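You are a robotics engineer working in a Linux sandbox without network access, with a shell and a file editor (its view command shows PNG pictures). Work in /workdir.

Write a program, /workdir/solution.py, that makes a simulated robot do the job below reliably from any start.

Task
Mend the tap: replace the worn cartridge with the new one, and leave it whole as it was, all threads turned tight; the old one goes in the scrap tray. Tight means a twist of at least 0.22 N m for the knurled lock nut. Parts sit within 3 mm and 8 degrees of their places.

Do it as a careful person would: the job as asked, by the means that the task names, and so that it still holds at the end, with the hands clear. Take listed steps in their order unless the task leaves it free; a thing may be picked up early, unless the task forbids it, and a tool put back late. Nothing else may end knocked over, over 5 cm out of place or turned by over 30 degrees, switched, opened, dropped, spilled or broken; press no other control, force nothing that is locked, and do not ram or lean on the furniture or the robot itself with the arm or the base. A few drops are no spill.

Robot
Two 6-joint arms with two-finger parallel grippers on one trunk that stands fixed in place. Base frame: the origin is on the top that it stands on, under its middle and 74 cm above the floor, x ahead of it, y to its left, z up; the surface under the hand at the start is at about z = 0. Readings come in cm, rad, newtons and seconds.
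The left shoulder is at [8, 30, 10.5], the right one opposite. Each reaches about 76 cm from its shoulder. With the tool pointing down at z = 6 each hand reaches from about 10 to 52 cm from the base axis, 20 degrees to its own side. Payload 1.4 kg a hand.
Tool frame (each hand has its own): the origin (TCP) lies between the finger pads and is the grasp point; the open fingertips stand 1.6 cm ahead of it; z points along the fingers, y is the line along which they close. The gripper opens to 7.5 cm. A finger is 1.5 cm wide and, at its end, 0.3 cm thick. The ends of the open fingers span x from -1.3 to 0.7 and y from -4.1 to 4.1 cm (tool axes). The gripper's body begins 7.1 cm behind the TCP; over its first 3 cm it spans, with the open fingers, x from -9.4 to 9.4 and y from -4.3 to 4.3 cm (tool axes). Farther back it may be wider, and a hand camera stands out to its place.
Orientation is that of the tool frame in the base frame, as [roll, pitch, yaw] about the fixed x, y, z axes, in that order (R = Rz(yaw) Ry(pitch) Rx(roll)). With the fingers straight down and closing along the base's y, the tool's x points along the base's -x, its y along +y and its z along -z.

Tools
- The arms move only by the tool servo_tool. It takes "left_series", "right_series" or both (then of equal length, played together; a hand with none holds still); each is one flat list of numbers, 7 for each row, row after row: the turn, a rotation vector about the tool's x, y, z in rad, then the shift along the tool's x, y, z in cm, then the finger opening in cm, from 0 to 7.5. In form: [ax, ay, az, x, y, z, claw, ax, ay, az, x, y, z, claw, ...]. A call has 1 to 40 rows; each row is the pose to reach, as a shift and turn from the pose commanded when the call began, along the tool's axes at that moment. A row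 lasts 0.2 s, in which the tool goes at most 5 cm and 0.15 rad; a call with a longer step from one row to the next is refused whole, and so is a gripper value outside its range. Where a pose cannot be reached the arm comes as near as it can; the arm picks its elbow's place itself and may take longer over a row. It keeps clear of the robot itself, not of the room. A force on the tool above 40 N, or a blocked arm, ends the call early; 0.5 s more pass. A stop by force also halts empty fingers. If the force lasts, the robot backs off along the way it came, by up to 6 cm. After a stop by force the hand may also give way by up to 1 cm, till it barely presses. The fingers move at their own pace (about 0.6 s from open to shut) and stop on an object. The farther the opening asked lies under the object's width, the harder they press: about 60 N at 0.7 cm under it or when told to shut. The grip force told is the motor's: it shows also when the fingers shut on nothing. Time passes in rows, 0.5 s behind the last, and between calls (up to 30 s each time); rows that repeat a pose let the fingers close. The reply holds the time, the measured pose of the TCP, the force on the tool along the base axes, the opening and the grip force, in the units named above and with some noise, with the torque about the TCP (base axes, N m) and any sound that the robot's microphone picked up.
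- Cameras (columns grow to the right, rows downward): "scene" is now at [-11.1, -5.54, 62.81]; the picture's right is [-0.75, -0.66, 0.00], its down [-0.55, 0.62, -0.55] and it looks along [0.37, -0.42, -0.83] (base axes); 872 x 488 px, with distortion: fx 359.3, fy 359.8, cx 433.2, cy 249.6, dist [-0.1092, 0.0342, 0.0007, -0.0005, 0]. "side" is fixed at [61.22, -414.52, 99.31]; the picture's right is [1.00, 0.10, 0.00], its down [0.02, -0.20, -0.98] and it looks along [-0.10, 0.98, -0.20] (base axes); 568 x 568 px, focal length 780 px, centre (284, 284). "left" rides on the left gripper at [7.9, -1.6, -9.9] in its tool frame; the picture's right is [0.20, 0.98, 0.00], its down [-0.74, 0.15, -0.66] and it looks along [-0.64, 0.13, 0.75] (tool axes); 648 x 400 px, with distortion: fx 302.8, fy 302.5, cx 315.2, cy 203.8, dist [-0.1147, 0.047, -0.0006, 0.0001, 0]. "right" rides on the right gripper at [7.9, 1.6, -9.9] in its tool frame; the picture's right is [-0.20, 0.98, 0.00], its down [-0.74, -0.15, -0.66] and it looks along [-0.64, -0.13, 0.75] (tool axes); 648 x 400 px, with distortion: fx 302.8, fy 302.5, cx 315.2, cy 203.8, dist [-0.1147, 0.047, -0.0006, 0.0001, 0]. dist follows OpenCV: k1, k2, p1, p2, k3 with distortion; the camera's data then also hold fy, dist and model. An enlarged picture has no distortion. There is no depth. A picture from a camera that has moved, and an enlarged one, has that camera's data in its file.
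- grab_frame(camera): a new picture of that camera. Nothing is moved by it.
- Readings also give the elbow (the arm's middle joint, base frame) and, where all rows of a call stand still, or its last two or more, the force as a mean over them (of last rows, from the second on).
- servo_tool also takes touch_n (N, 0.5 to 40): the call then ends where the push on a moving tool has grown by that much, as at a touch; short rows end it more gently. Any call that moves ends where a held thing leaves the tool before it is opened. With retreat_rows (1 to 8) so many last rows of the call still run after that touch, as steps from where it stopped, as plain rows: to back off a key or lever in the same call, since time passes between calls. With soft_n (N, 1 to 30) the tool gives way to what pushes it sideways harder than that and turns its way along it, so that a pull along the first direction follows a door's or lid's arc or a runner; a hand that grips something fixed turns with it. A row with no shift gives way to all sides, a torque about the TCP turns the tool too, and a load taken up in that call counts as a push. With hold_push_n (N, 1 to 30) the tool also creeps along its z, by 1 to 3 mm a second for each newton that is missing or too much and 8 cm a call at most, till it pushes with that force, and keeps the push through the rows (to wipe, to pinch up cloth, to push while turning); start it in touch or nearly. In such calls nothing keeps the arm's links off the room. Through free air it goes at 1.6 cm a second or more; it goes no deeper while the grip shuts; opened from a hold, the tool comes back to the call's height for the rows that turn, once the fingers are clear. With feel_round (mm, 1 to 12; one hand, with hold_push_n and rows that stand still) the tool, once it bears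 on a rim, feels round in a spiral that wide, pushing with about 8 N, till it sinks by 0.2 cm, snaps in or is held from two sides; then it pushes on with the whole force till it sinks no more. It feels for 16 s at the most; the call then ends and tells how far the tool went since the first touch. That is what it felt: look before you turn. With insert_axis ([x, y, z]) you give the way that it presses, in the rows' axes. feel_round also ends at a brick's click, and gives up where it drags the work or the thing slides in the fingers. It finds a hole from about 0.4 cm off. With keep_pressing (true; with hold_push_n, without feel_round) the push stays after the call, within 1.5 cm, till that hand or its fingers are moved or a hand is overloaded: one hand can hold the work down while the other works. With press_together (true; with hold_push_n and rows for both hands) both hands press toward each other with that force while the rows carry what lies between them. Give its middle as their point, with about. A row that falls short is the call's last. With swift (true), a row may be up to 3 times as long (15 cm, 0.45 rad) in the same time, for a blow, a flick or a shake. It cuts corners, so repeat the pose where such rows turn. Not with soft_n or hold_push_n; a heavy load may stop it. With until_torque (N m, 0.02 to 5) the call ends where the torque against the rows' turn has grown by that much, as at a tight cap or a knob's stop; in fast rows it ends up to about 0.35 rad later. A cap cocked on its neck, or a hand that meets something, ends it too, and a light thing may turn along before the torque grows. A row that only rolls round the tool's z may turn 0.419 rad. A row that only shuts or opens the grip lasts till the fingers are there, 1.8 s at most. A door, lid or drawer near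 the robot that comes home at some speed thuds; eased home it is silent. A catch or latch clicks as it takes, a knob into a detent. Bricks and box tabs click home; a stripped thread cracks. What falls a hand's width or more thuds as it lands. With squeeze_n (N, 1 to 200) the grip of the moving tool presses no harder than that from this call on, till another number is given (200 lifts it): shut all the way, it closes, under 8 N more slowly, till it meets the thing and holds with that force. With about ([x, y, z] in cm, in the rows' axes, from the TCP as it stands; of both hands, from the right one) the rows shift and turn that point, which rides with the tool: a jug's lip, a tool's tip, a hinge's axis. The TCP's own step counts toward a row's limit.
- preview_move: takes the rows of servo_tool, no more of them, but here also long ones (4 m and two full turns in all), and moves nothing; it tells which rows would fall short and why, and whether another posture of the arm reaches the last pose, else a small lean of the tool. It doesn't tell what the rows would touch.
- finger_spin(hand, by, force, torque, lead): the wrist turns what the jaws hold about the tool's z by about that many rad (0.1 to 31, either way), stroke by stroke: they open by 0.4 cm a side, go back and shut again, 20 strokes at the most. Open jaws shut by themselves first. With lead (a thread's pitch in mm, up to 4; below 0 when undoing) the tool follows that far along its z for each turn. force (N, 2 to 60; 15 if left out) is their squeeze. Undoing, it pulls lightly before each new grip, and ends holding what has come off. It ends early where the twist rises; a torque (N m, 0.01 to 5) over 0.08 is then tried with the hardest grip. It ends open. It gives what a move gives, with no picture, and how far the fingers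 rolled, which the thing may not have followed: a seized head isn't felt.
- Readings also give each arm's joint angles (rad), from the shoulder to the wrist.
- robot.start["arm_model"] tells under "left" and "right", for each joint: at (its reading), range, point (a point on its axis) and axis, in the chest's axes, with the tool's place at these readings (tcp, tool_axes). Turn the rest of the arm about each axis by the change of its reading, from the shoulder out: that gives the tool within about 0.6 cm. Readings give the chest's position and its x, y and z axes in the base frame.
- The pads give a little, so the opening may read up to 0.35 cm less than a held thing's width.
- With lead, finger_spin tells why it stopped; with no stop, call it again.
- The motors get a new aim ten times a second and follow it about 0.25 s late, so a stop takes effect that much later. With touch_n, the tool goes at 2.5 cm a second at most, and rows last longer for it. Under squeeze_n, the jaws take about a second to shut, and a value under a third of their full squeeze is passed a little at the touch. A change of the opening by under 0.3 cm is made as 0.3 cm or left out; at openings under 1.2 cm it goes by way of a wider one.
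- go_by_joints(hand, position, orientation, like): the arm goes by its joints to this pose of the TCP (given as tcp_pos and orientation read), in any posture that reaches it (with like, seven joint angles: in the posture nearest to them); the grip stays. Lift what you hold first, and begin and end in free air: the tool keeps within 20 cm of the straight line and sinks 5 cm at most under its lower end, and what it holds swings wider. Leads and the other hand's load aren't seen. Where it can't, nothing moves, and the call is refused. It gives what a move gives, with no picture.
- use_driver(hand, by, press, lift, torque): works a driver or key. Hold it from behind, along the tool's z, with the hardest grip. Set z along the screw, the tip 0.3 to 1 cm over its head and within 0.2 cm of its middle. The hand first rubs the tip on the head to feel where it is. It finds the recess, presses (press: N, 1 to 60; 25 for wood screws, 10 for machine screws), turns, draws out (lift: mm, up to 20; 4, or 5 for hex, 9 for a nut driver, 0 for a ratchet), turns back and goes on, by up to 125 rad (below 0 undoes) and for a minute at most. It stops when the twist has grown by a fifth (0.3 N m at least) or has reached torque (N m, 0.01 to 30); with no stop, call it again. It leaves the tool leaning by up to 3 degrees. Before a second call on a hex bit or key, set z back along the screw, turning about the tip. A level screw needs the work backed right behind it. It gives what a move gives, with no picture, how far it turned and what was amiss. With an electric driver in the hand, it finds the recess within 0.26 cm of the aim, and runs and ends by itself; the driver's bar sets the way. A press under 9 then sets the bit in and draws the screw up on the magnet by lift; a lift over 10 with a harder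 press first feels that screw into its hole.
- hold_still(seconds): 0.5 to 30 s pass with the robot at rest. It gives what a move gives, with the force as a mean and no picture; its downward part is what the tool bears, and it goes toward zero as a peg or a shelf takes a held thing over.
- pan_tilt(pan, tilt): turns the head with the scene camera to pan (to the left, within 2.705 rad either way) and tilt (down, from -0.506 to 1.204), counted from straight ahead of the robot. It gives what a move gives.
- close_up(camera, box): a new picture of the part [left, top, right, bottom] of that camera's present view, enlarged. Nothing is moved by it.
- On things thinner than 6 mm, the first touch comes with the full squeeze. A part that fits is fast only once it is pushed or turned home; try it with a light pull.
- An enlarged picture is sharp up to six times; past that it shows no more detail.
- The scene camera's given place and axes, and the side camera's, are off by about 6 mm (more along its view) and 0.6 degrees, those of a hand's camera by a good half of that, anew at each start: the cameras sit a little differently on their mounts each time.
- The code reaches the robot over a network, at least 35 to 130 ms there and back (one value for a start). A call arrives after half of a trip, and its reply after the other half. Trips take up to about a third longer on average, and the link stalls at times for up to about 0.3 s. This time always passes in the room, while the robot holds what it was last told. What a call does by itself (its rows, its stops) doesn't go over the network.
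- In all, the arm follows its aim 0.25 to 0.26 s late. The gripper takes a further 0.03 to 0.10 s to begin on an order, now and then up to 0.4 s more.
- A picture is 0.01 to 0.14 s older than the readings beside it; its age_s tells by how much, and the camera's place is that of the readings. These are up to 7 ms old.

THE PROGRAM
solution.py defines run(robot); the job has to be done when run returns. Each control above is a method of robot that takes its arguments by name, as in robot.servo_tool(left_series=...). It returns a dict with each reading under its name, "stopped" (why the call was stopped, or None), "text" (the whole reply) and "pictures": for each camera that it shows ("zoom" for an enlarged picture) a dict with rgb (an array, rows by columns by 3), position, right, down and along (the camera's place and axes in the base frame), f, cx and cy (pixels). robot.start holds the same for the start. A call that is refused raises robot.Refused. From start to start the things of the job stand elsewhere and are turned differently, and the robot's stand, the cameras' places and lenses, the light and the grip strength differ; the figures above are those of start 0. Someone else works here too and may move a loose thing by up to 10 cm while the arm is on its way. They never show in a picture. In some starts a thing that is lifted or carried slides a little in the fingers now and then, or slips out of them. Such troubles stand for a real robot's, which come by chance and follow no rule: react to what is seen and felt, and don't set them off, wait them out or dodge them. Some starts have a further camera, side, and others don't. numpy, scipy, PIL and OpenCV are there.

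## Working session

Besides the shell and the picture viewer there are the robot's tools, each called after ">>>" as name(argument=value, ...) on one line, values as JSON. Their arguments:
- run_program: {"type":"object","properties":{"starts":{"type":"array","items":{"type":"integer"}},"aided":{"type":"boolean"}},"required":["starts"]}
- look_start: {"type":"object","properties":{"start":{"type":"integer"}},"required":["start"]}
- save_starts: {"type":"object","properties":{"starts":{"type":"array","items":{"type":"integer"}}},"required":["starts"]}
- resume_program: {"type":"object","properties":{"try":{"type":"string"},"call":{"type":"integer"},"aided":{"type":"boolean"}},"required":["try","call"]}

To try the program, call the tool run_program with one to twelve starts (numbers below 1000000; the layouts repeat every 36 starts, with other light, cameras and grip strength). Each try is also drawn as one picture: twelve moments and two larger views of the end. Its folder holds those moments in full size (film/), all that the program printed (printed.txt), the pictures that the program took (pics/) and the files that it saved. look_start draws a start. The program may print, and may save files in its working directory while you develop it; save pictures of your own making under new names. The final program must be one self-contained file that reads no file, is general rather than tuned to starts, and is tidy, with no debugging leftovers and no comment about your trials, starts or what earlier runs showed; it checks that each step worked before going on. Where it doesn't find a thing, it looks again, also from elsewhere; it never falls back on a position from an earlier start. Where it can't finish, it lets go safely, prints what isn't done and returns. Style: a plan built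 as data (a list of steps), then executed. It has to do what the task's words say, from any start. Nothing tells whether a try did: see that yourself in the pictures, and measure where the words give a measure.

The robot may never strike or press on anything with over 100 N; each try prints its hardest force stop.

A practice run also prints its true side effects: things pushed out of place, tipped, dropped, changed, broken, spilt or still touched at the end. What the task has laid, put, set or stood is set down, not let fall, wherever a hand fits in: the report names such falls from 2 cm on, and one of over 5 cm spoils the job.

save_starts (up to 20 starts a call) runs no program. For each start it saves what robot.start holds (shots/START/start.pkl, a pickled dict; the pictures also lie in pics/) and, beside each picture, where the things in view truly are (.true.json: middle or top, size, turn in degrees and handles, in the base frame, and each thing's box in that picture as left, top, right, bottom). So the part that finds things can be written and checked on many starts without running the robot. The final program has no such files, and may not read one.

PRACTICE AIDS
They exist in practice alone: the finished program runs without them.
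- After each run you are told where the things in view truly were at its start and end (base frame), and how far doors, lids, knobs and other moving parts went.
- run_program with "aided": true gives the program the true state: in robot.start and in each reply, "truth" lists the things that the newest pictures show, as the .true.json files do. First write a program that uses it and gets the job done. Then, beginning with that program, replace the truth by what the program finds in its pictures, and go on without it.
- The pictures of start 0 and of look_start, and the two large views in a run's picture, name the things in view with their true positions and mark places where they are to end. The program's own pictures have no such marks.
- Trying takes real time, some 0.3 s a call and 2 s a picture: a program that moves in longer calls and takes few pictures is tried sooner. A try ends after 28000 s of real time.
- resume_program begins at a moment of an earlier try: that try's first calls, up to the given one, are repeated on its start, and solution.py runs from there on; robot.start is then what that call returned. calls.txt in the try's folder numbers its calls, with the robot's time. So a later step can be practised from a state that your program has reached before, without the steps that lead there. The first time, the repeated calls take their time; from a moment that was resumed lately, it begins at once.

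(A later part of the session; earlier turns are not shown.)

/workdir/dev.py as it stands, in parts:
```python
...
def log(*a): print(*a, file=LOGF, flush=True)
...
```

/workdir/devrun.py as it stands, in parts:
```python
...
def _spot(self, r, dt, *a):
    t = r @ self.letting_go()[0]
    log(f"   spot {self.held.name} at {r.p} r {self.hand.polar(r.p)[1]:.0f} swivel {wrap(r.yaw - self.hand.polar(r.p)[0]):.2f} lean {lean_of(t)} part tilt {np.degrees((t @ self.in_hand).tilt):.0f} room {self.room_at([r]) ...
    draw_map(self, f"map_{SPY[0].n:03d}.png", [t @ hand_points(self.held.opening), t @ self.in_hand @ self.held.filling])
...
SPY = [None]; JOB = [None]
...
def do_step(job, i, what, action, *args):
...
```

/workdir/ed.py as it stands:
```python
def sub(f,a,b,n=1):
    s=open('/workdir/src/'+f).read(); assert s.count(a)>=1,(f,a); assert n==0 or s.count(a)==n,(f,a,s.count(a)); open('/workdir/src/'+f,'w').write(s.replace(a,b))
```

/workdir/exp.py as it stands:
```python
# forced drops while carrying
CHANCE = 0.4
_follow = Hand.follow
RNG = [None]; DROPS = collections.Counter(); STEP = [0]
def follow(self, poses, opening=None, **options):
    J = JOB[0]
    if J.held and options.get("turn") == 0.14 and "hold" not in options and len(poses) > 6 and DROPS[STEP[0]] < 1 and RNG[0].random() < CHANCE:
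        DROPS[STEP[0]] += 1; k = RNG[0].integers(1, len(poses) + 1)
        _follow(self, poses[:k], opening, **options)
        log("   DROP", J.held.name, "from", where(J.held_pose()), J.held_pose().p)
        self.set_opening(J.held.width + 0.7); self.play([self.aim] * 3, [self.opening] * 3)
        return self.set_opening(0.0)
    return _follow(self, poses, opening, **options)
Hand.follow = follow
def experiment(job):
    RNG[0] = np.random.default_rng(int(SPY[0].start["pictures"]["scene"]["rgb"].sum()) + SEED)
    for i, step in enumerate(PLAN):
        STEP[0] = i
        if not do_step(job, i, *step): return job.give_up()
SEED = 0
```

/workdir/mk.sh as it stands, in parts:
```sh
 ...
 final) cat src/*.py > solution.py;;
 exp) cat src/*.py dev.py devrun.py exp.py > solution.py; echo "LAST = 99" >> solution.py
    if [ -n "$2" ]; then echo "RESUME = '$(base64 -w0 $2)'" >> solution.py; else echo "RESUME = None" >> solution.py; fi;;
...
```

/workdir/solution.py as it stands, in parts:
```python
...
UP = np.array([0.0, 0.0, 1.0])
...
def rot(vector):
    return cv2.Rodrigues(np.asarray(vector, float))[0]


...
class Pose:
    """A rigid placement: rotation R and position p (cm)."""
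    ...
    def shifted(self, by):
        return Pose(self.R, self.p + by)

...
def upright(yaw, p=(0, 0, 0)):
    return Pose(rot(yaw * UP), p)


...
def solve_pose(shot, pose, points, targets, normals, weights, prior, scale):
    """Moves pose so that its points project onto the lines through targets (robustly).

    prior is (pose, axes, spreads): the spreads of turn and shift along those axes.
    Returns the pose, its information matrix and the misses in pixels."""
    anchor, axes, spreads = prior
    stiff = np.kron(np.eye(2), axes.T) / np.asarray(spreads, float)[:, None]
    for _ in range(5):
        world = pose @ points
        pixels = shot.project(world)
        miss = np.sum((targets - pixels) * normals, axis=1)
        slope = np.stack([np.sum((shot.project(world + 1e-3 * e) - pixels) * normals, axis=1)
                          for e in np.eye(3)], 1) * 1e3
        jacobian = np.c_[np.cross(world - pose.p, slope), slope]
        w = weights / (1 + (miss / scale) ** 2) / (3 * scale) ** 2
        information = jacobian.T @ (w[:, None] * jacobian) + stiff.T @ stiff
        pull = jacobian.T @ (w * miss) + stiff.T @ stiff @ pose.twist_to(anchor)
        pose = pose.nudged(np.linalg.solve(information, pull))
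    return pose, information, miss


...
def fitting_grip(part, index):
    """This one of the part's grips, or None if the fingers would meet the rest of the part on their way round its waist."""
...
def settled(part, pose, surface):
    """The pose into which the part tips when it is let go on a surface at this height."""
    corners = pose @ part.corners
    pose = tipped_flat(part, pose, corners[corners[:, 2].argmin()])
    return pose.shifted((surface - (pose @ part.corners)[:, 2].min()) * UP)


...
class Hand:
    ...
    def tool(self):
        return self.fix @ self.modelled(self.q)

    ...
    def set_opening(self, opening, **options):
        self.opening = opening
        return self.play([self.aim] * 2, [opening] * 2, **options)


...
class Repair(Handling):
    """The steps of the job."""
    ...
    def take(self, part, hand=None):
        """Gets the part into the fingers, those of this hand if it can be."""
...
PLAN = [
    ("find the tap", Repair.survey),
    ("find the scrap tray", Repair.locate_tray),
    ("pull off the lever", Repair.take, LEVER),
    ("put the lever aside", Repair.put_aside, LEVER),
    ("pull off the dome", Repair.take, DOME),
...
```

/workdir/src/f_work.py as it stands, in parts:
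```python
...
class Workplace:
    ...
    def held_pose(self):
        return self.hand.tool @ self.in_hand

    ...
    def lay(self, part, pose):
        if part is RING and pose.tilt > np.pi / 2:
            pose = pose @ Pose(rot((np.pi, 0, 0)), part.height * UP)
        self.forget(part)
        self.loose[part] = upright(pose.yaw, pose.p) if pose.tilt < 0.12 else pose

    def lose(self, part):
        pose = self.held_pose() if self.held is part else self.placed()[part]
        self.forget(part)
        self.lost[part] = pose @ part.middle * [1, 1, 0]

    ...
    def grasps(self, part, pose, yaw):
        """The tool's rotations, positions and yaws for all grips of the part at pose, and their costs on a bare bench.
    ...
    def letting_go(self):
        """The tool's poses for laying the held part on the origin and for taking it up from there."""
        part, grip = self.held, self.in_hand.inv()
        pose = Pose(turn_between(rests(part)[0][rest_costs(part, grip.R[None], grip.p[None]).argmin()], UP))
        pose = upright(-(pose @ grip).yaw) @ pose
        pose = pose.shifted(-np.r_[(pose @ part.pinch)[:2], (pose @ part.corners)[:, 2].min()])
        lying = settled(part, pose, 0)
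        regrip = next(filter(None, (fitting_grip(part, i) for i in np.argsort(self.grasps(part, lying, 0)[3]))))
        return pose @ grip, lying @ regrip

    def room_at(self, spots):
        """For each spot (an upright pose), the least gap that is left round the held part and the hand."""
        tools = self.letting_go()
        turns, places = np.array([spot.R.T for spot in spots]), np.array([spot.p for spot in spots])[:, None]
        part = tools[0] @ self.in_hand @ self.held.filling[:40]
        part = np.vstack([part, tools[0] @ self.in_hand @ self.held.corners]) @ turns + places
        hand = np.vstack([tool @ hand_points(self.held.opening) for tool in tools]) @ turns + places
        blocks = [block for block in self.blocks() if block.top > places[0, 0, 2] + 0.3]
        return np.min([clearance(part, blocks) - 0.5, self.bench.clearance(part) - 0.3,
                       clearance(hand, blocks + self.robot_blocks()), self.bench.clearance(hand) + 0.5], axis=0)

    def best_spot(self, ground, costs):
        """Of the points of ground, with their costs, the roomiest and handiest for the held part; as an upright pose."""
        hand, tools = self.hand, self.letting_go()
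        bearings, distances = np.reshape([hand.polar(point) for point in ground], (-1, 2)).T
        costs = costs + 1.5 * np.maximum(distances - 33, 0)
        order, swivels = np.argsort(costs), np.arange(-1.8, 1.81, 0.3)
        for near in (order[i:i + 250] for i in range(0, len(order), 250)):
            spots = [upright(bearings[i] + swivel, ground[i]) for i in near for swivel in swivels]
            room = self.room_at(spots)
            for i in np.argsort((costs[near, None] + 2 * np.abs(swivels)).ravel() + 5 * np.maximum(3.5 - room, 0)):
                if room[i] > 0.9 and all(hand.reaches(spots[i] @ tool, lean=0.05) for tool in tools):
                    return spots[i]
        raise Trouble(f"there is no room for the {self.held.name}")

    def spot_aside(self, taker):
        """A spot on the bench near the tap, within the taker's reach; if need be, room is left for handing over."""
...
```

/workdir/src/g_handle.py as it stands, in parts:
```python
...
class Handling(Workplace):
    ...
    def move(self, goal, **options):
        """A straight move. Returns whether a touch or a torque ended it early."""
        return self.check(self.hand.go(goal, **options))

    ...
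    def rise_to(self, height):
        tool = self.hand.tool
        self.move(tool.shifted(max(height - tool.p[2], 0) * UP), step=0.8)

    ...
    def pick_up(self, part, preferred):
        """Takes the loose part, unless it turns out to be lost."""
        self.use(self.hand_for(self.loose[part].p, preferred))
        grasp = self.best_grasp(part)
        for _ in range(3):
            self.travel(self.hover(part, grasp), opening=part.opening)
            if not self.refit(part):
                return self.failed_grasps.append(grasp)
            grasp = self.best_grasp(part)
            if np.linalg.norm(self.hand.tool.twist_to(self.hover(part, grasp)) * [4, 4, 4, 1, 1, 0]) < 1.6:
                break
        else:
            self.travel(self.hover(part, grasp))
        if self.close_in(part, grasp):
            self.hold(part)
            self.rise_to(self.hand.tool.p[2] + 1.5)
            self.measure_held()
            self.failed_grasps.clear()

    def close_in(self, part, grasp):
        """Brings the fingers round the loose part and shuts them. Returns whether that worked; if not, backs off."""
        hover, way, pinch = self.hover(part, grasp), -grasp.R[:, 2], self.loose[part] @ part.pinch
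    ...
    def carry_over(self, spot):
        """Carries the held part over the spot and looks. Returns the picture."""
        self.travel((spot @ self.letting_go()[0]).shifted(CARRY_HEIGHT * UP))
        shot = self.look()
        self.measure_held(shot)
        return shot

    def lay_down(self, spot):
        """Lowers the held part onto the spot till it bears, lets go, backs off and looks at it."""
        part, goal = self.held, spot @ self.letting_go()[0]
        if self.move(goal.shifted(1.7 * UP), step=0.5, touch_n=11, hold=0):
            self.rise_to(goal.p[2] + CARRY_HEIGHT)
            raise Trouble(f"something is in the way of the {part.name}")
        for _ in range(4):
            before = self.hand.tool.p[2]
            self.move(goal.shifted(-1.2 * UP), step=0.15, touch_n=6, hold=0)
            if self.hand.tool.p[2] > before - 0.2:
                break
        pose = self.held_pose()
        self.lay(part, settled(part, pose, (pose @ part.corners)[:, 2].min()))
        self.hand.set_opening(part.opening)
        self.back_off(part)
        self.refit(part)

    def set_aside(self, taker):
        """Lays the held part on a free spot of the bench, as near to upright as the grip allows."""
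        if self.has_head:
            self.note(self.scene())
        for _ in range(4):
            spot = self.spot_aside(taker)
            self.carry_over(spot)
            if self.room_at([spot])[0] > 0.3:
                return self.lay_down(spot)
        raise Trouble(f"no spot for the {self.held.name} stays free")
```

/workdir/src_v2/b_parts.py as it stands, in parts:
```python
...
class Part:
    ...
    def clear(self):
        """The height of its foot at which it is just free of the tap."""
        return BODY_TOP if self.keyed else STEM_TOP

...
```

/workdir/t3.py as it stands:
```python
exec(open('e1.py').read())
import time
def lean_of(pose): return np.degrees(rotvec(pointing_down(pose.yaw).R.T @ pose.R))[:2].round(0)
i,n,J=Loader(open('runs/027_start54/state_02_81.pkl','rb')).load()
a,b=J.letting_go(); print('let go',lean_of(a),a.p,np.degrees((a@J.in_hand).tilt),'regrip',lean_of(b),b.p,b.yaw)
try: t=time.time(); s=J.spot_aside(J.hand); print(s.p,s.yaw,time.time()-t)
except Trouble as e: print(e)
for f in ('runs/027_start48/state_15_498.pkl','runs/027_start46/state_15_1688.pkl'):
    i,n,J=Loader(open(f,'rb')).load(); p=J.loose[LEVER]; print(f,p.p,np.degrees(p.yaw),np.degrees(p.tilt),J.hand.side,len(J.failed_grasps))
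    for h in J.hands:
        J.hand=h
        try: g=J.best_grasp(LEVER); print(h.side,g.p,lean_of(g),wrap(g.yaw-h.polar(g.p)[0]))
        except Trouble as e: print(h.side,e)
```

```bash
cd /workdir && python3 - <<'EOF'
from ed import sub
sub('g_handle.py','''        for _ in range(4):
            before = self.hand.tool.p[2]
            self.move(goal.shifted(-1.2 * UP), step=0.15, touch_n=6, hold=0)
            if self.hand.tool.p[2] > before - 0.2:
                break
        pose = self.held_pose()
        self.lay(part, settled(part, pose, (pose @ part.corners)[:, 2].min()))
        self.hand.set_opening(part.opening)
''','''        for _ in range(5):
            before, aloft = self.hand.tool.p[2], self.hand.tool.p[2] > goal.p[2] + 0.6
            self.move(goal.shifted(-1.2 * UP), step=0.15, touch_n=9 if aloft and before < goal.p[2] + 1.5 else 6, hold=0)
            if self.hand.tool.p[2] > before - 0.2 and not aloft:
                break
        pose = self.held_pose()
        self.lay(part, settled(part, pose, (pose @ part.corners)[:, 2].min()))
        for squeeze in (12, 5, 2) if pose.tilt > 0.5 else ():
            self.hand.set_opening(0.0, squeeze_n=squeeze)
        self.hand.set_opening(part.opening)
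''')
sub('g_handle.py','''            self.failed_grasps.clear()
''','''            self.failed_grasps.clear()
        elif part in self.loose and self.loose[part].tilt > 0.01:
            self.lose(part)
''')
sub('f_work.py','''    def room_at(self, spots):
        """For each spot (an upright pose), the least gap that is left round the held part and the hand."""
        tools = self.letting_go()
''','''    def room_at(self, spots, tools):
        """For each spot (an upright pose), the least gap that is left round the held part and the hand at these poses."""
''')
sub('f_work.py','''        hand, tools = self.hand, self.letting_go()
''','''        hand, both = self.hand, self.letting_go()
''')
sub('f_work.py','''        for near in (order[i:i + 250] for i in range(0, len(order), 250)):
            spots = [upright(bearings[i] + swivel, ground[i]) for i in near for swivel in swivels]
            room = self.room_at(spots)
''','''        for tools, near in itertools.product((both, both[:1]), np.array_split(order[:750], len(order[:750]) // 251 + 1)):
            spots = [upright(bearings[i] + swivel, ground[i]) for i in near for swivel in swivels]
            room = self.room_at(spots, tools)
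''')
sub('g_handle.py','self.room_at([spot])[0] > 0.3','self.room_at([spot], self.letting_go()[:1])[0] > 0.3')
sub('f_work.py','''        regrip = next(filter(None, (fitting_grip(part, i) for i in np.argsort(self.grasps(part, lying, 0)[3]))))
''','''        _, _, yaws, costs = self.grasps(part, lying, 0)
        regrip = next(filter(None, (fitting_grip(part, i) for i in np.argsort(costs + 3 * np.maximum(np.abs(yaws) - 1.6, 0)))))
''')
s=open('dev.py').read()+''
s2=open('devrun.py').read()
for f in ('dev.py','devrun.py'):
    s=open(f).read().replace('self.room_at([r])[0]','self.room_at([r], self.letting_go())[0]'); open(f,'w').write(s)
EOF
python3 t3.py
cat > exp2.py <<'EOF'
# repeated drops of one part at a free spot
def experiment(job):
    rng = np.random.default_rng(int(SPY[0].start["pictures"]["scene"]["rgb"].sum()))
    for i, step in enumerate(PLAN[:UPTO]): do_step(job, i, *step)
    part = PLAN[UPTO - 1][2]
    for k in range(DROPS):
        job.take(part); spot = job.spot_aside(job.fitter); job.carry_over(spot); job.rise_to(job.hand.tool.p[2] + rng.uniform(0, 4))
        job.move(job.hand.tool @ Pose(rot([0, rng.uniform(-0.5, 0.5), 0])))
        log("   DROP", part.name, job.held_pose().p); job.lose(part); job.hand.set_opening(part.width + 0.7); job.hand.set_opening(7.5)
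        if not do_step(job, 20 + k, "again", Repair.put_aside, part): return
EOF
cat src/*.py dev.py devrun.py exp2.py > solution.py; echo "LAST=99; RESUME=None; UPTO=5; DROPS=6" >> solution.py; python3 -m py_compile solution.py
```

```text
let go [ 14. -47.] [-1.494  0.155  2.89 ] 95.00000000064303 regrip [-22.  22.] [-0.563 -0.434  3.18 ] -0.01982356840851067
[29.5 26.5  0. ] -0.7610920510969698 0.8734447956085205
runs/027_start48/state_15_498.pkl [ 4.922 -4.374  2.971] -6.99168558755525 174.3210865004366 right 1
left the fingers can't get at the lever
right [ 5.222 -5.398  3.223] [  4. -56.] 0.1962001798205586
runs/027_start46/state_15_1688.pkl [7.188 3.247 0.18 ] 144.0202452896898 0.0 right 3
left the fingers can't get at the lever
right [7.155 3.56  2.324] [-0. 20.] 0.15237634367980846
```

>>> run_program(starts=[2,3,18], aided=true)

```text
start 2: the program ran to its end; ended at 265 s after 220 calls; force stops 0; side effects: none; picture: runs/036_start2/film.png
truly, at the start (base frame, cm): new cartridge middle [34.8, -18.6, 3.8], turned -72.0 degrees; chrome dome cover middle [23.5, -10.0, 7.5], turned -90.0 degrees; tap lever middle [19.9, -10.0, 11.3], turned -90.0 degrees; scrap tray top [21.0, -41.4, 0.4], turned -63.0 degrees; shower head carton middle [50.0, 42.0, 4.0], turned -99.0 degrees; cartridge carton middle [58.0, -41.0, 4.8], turned -99.0 degrees; scrap tray middle [21.0, -41.4, 1.4], turned -63.0 degrees; leaflet middle [56.6, -0.8, 13.3], turned -85.0 degrees; shower hose carton middle [52.0, -62.0, 3.0], turned -99.0 degrees
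truly, at the end (base frame, cm): new cartridge middle [34.8, -18.6, 3.8], turned -72.0 degrees; red heat limit ring middle [23.5, -10.0, 7.9], turned -90.0 degrees; knurled lock nut middle [23.5, -10.0, 6.7], turned -90.0 degrees; chrome dome cover middle [37.6, -5.7, 1.7], turned 106.0 degrees; tap lever middle [10.3, -5.4, 1.9], turned -35.0 degrees; worn cartridge middle [23.5, -10.0, 7.4], turned -90.0 degrees; scrap tray top [21.0, -41.4, 0.4], turned -63.0 degrees; shower head carton middle [50.0, 42.0, 4.0], turned -99.0 degrees; leaflet middle [56.6, -0.8, 13.3], turned -85.0 degrees; scrap tray middle [21.0, -41.4, 1.4], turned -63.0 degrees

start 3: the program ran to its end; ended at 331 s after 261 calls; force stops 0; side effects: none; picture: runs/036_start3/film.png
truly, at the start (base frame, cm): new cartridge middle [29.8, -26.2, 3.8], turned 6.0 degrees; chrome dome cover middle [23.5, -10.0, 7.5], turned -90.0 degrees; tap lever middle [19.9, -10.0, 11.3], turned -90.0 degrees; scrap tray top [34.6, -40.2, 0.4], turned -69.0 degrees; scrap tray middle [34.6, -40.2, 1.4], turned -69.0 degrees; shower head carton middle [50.0, 42.0, 4.0], turned -99.0 degrees; cartridge carton middle [58.0, -41.0, 4.8], turned -99.0 degrees; leaflet middle [57.8, -3.0, 13.3], turned -83.0 degrees; shower hose carton middle [52.0, -62.0, 3.0], turned -99.0 degrees
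truly, at the end (base frame, cm): new cartridge middle [29.8, -26.2, 3.8], turned 6.0 degrees; red heat limit ring middle [23.5, -10.0, 7.9], turned -90.0 degrees; knurled lock nut middle [23.5, -10.0, 6.7], turned -90.0 degrees; chrome dome cover middle [13.4, 5.1, 1.7], turned -131.0 degrees; tap lever middle [36.0, -16.1, 1.9], turned 4.0 degrees; worn cartridge middle [23.5, -10.0, 7.4], turned -90.0 degrees; scrap tray top [34.6, -40.2, 0.4], turned -69.0 degrees; scrap tray middle [34.6, -40.2, 1.4], turned -69.0 degrees; shower hose carton middle [52.0, -62.0, 3.0], turned -99.0 degrees; cartridge carton middle [58.0, -41.0, 4.8], turned -99.0 degrees; leaflet middle [57.8, -3.0, 13.3], turned -83.0 degrees

start 18: the program ran to its end; ended at 710 s after 567 calls; force stops 0; side effects: none; picture: runs/036_start18/film.png
truly, at the start (base frame, cm): new cartridge middle [29.1, 13.3, 3.8], turned 166.0 degrees; chrome dome cover middle [13.5, 10.0, 7.5], turned -90.0 degrees; tap lever middle [9.9, 10.0, 11.3], turned -90.0 degrees; scrap tray top [15.4, -11.9, 0.4], turned -109.0 degrees; cartridge carton middle [48.0, -21.0, 4.8], turned -99.0 degrees; shower hose carton middle [42.0, -42.0, 3.0], turned -99.0 degrees; leaflet middle [52.2, 8.9, 13.3], turned -89.0 degrees; scrap tray middle [15.4, -11.9, 1.4], turned -109.0 degrees; shower head carton middle [40.0, 62.0, 4.0], turned -99.0 degrees
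truly, at the end (base frame, cm): new cartridge middle [29.1, 13.3, 3.8], turned 166.0 degrees; red heat limit ring middle [13.5, 10.0, 7.9], turned -90.0 degrees; knurled lock nut middle [13.5, 10.0, 6.7], turned -90.0 degrees; chrome dome cover middle [24.1, 23.6, 1.7], turned 115.0 degrees; tap lever middle [24.0, 7.8, 1.9], turned -151.0 degrees; worn cartridge middle [13.5, 10.0, 7.4], turned -90.0 degrees; scrap tray top [15.4, -11.9, 0.4], turned -109.0 degrees; cartridge carton middle [48.0, -21.0, 4.8], turned -99.0 degrees; shower hose carton middle [42.0, -42.0, 3.0], turned -99.0 degrees; leaflet middle [52.2, 8.9, 13.3], turned -89.0 degrees; scrap tray middle [15.4, -11.9, 1.4], turned -109.0 degrees; shower head carton middle [40.0, 62.0, 4.0], turned -99.0 degrees
trouble: again the dome doesn't stand up
```

```bash
cd /workdir; wc -l src/*.py; ls runs | tail -8; cat mk.sh; grep -E "spot dome.*part tilt (8|9)|MOVED.*dome" runs/036_*/log.txt | cut -c1-200 | head -60
```

```text
   318 src/a_geom.py
   157 src/b_parts.py
   354 src/c_see.py
   210 src/d_scene.py
   206 src/e_hand.py
   254 src/f_work.py
   352 src/g_handle.py
   315 src/h_job.py
  2166 total
034_start77
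034_start84
034_start89
034_start90
035_start1
036_start18
036_start2
036_start3
# usage: sh mk.sh [final | exp [state file] | dev [last step [state file]]]
case "$1" in
 final) cat src/*.py > solution.py;;
 exp) cat src/*.py dev.py devrun.py exp.py > solution.py; echo "LAST = 99" >> solution.py
    if [ -n "$2" ]; then echo "RESUME = '$(base64 -w0 $2)'" >> solution.py; else echo "RESUME = None" >> solution.py; fi;;
 *) cat src/*.py dev.py devrun.py > solution.py; echo "LAST = ${2:-99}" >> solution.py
    if [ -n "$3" ]; then echo "RESUME = '$(base64 -w0 $3)'" >> solution.py; else echo "RESUME = None" >> solution.py; fi;;
esac
python3 -m py_compile solution.py && wc -l solution.py
runs/036_start18/log.txt:   MOVED#47 chrome dome cover [25.0, 23.9, 12.3] -> [24.0, 22.8, 1.7] -32.0 0
runs/036_start18/log.txt:   MOVED#74 chrome dome cover [24.7, 24.5, 12.7] -> [25.4, 25.2, 1.7] 2.0 0
runs/036_start18/log.txt:   MOVED#101 chrome dome cover [27.5, 25.5, 12.7] -> [27.8, 26.0, 1.7] -92.0 180
runs/036_start18/log.txt:   spot dome at [25.  35.5  0. ] r 22 swivel -1.20 lean [ -3. -54.] part tilt 85 room 1.4 cpu 0.9
runs/036_start18/log.txt:   MOVED#134 chrome dome cover [26.2, 33.9, 3.0] -> [29.0, 28.5, 2.3] 169.0 132
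runs/036_start18/log.txt:   spot dome at [25. 25.  0.] r 22 swivel 1.20 lean [  0. -10.] part tilt 85 room 3.7 cpu 0.8
runs/036_start18/log.txt:   MOVED#180 chrome dome cover [25.9, 24.2, 2.9] -> [29.1, 26.5, 1.7] 108.0 180
runs/036_start18/log.txt:   spot dome at [25. 31.  0.] r 21 swivel -1.20 lean [ -0. -55.] part tilt 85 room 1.2 cpu 0.8
runs/036_start18/log.txt:   MOVED#215 chrome dome cover [26.0, 29.4, 2.9] -> [27.2, 25.1, 1.8] -31.0 176
runs/036_start18/log.txt:   spot dome at [25.  32.5  0. ] r 21 swivel -1.20 lean [  1. -55.] part tilt 85 room 1.6 cpu 0.9
runs/036_start18/log.txt:   MOVED#254 chrome dome cover [26.2, 30.9, 2.9] -> [28.5, 27.4, 1.8] -118.0 178
runs/036_start18/log.txt:   spot dome at [25. 31.  0.] r 21 swivel -1.20 lean [  1. -52.] part tilt 95 room 1.1 cpu 0.9
runs/036_start18/log.txt:   MOVED#293 chrome dome cover [26.1, 29.4, 2.9] -> [28.7, 25.4, 1.7] 129.0 180
runs/036_start18/log.txt:   spot dome at [25.  32.5  0. ] r 21 swivel -1.20 lean [ -2. -54.] part tilt 85 room 1.1 cpu 1.0
runs/036_start18/log.txt:   MOVED#328 chrome dome cover [26.1, 30.8, 2.9] -> [27.5, 25.5, 2.3] 28.0 131
runs/036_start18/log.txt:   spot dome at [23.5 25.   0. ] r 20 swivel 1.20 lean [ 1. -7.] part tilt 85 room 3.6 cpu 1.0
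runs/036_start18/log.txt:   MOVED#375 chrome dome cover [24.5, 24.2, 2.9] -> [27.5, 27.0, 1.7] 100.0 179
runs/036_start18/log.txt:   spot dome at [20.5 44.5  0. ] r 21 swivel -1.20 lean [ 2. 36.] part tilt 90 room 3.0 cpu 2.0
runs/036_start18/log.txt:   MOVED#425 chrome dome cover [20.9, 43.6, 2.8] -> [20.6, 43.1, 2.8] -120.0 90
runs/036_start18/log.txt:   MOVED#490 chrome dome cover [24.2, 23.9, 11.7] -> [38.7, 40.7, 1.7] 26.0 0
runs/036_start18/log.txt:   MOVED#533 chrome dome cover [24.4, 23.6, 9.3] -> [23.9, 21.6, 1.7] 78.0 0
runs/036_start18/log.txt:   MOVED#560 chrome dome cover [24.1, 23.6, 10.0] -> [24.1, 23.6, 1.7] 115.0 0
runs/036_start2/log.txt:   MOVED#47 chrome dome cover [34.5, -9.9, 12.9] -> [39.0, -15.4, 1.7] -47.0 0
runs/036_start2/log.txt:   MOVED#102 chrome dome cover [31.0, -29.6, 11.3] -> [28.7, -28.3, 1.7] -61.0 0
runs/036_start2/log.txt:   MOVED#129 chrome dome cover [35.8, -10.5, 10.8] -> [35.5, -11.9, 1.7] 7.0 0
runs/036_start2/log.txt:   MOVED#157 chrome dome cover [33.7, -30.1, 12.6] -> [36.3, -29.7, 1.7] -26.0 0
runs/036_start2/log.txt:   MOVED#184 chrome dome cover [34.2, -10.8, 12.1] -> [36.8, -4.5, 1.7] 41.0 0
runs/036_start2/log.txt:   MOVED#212 chrome dome cover [34.9, -10.1, 10.8] -> [37.6, -5.7, 1.7] 106.0 0
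runs/036_start3/log.txt:   MOVED#48 chrome dome cover [13.3, 4.3, 10.0] -> [13.7, 5.9, 1.7] -16.0 0
runs/036_start3/log.txt:   MOVED#75 chrome dome cover [34.8, -4.3, 10.1] -> [34.0, -3.3, 1.7] 43.0 0
runs/036_start3/log.txt:   MOVED#103 chrome dome cover [15.2, 6.3, 12.2] -> [15.2, 15.4, 1.7] -119.0 180
runs/036_start3/log.txt:   spot dome at [20.5  8.5  0. ] r 26 swivel 0.90 lean [ -1. -54.] part tilt 95 room 2.3 cpu 0.7
runs/036_start3/log.txt:   MOVED#196 chrome dome cover [14.3, 4.9, 12.3] -> [11.0, 6.4, 1.7] -91.0 0
runs/036_start3/log.txt:   MOVED#227 chrome dome cover [13.6, 4.9, 11.1] -> [14.4, 4.2, 1.7] -114.0 0
runs/036_start3/log.txt:   MOVED#254 chrome dome cover [13.7, 4.9, 12.6] -> [13.4, 5.1, 1.7] -131.0 0
```

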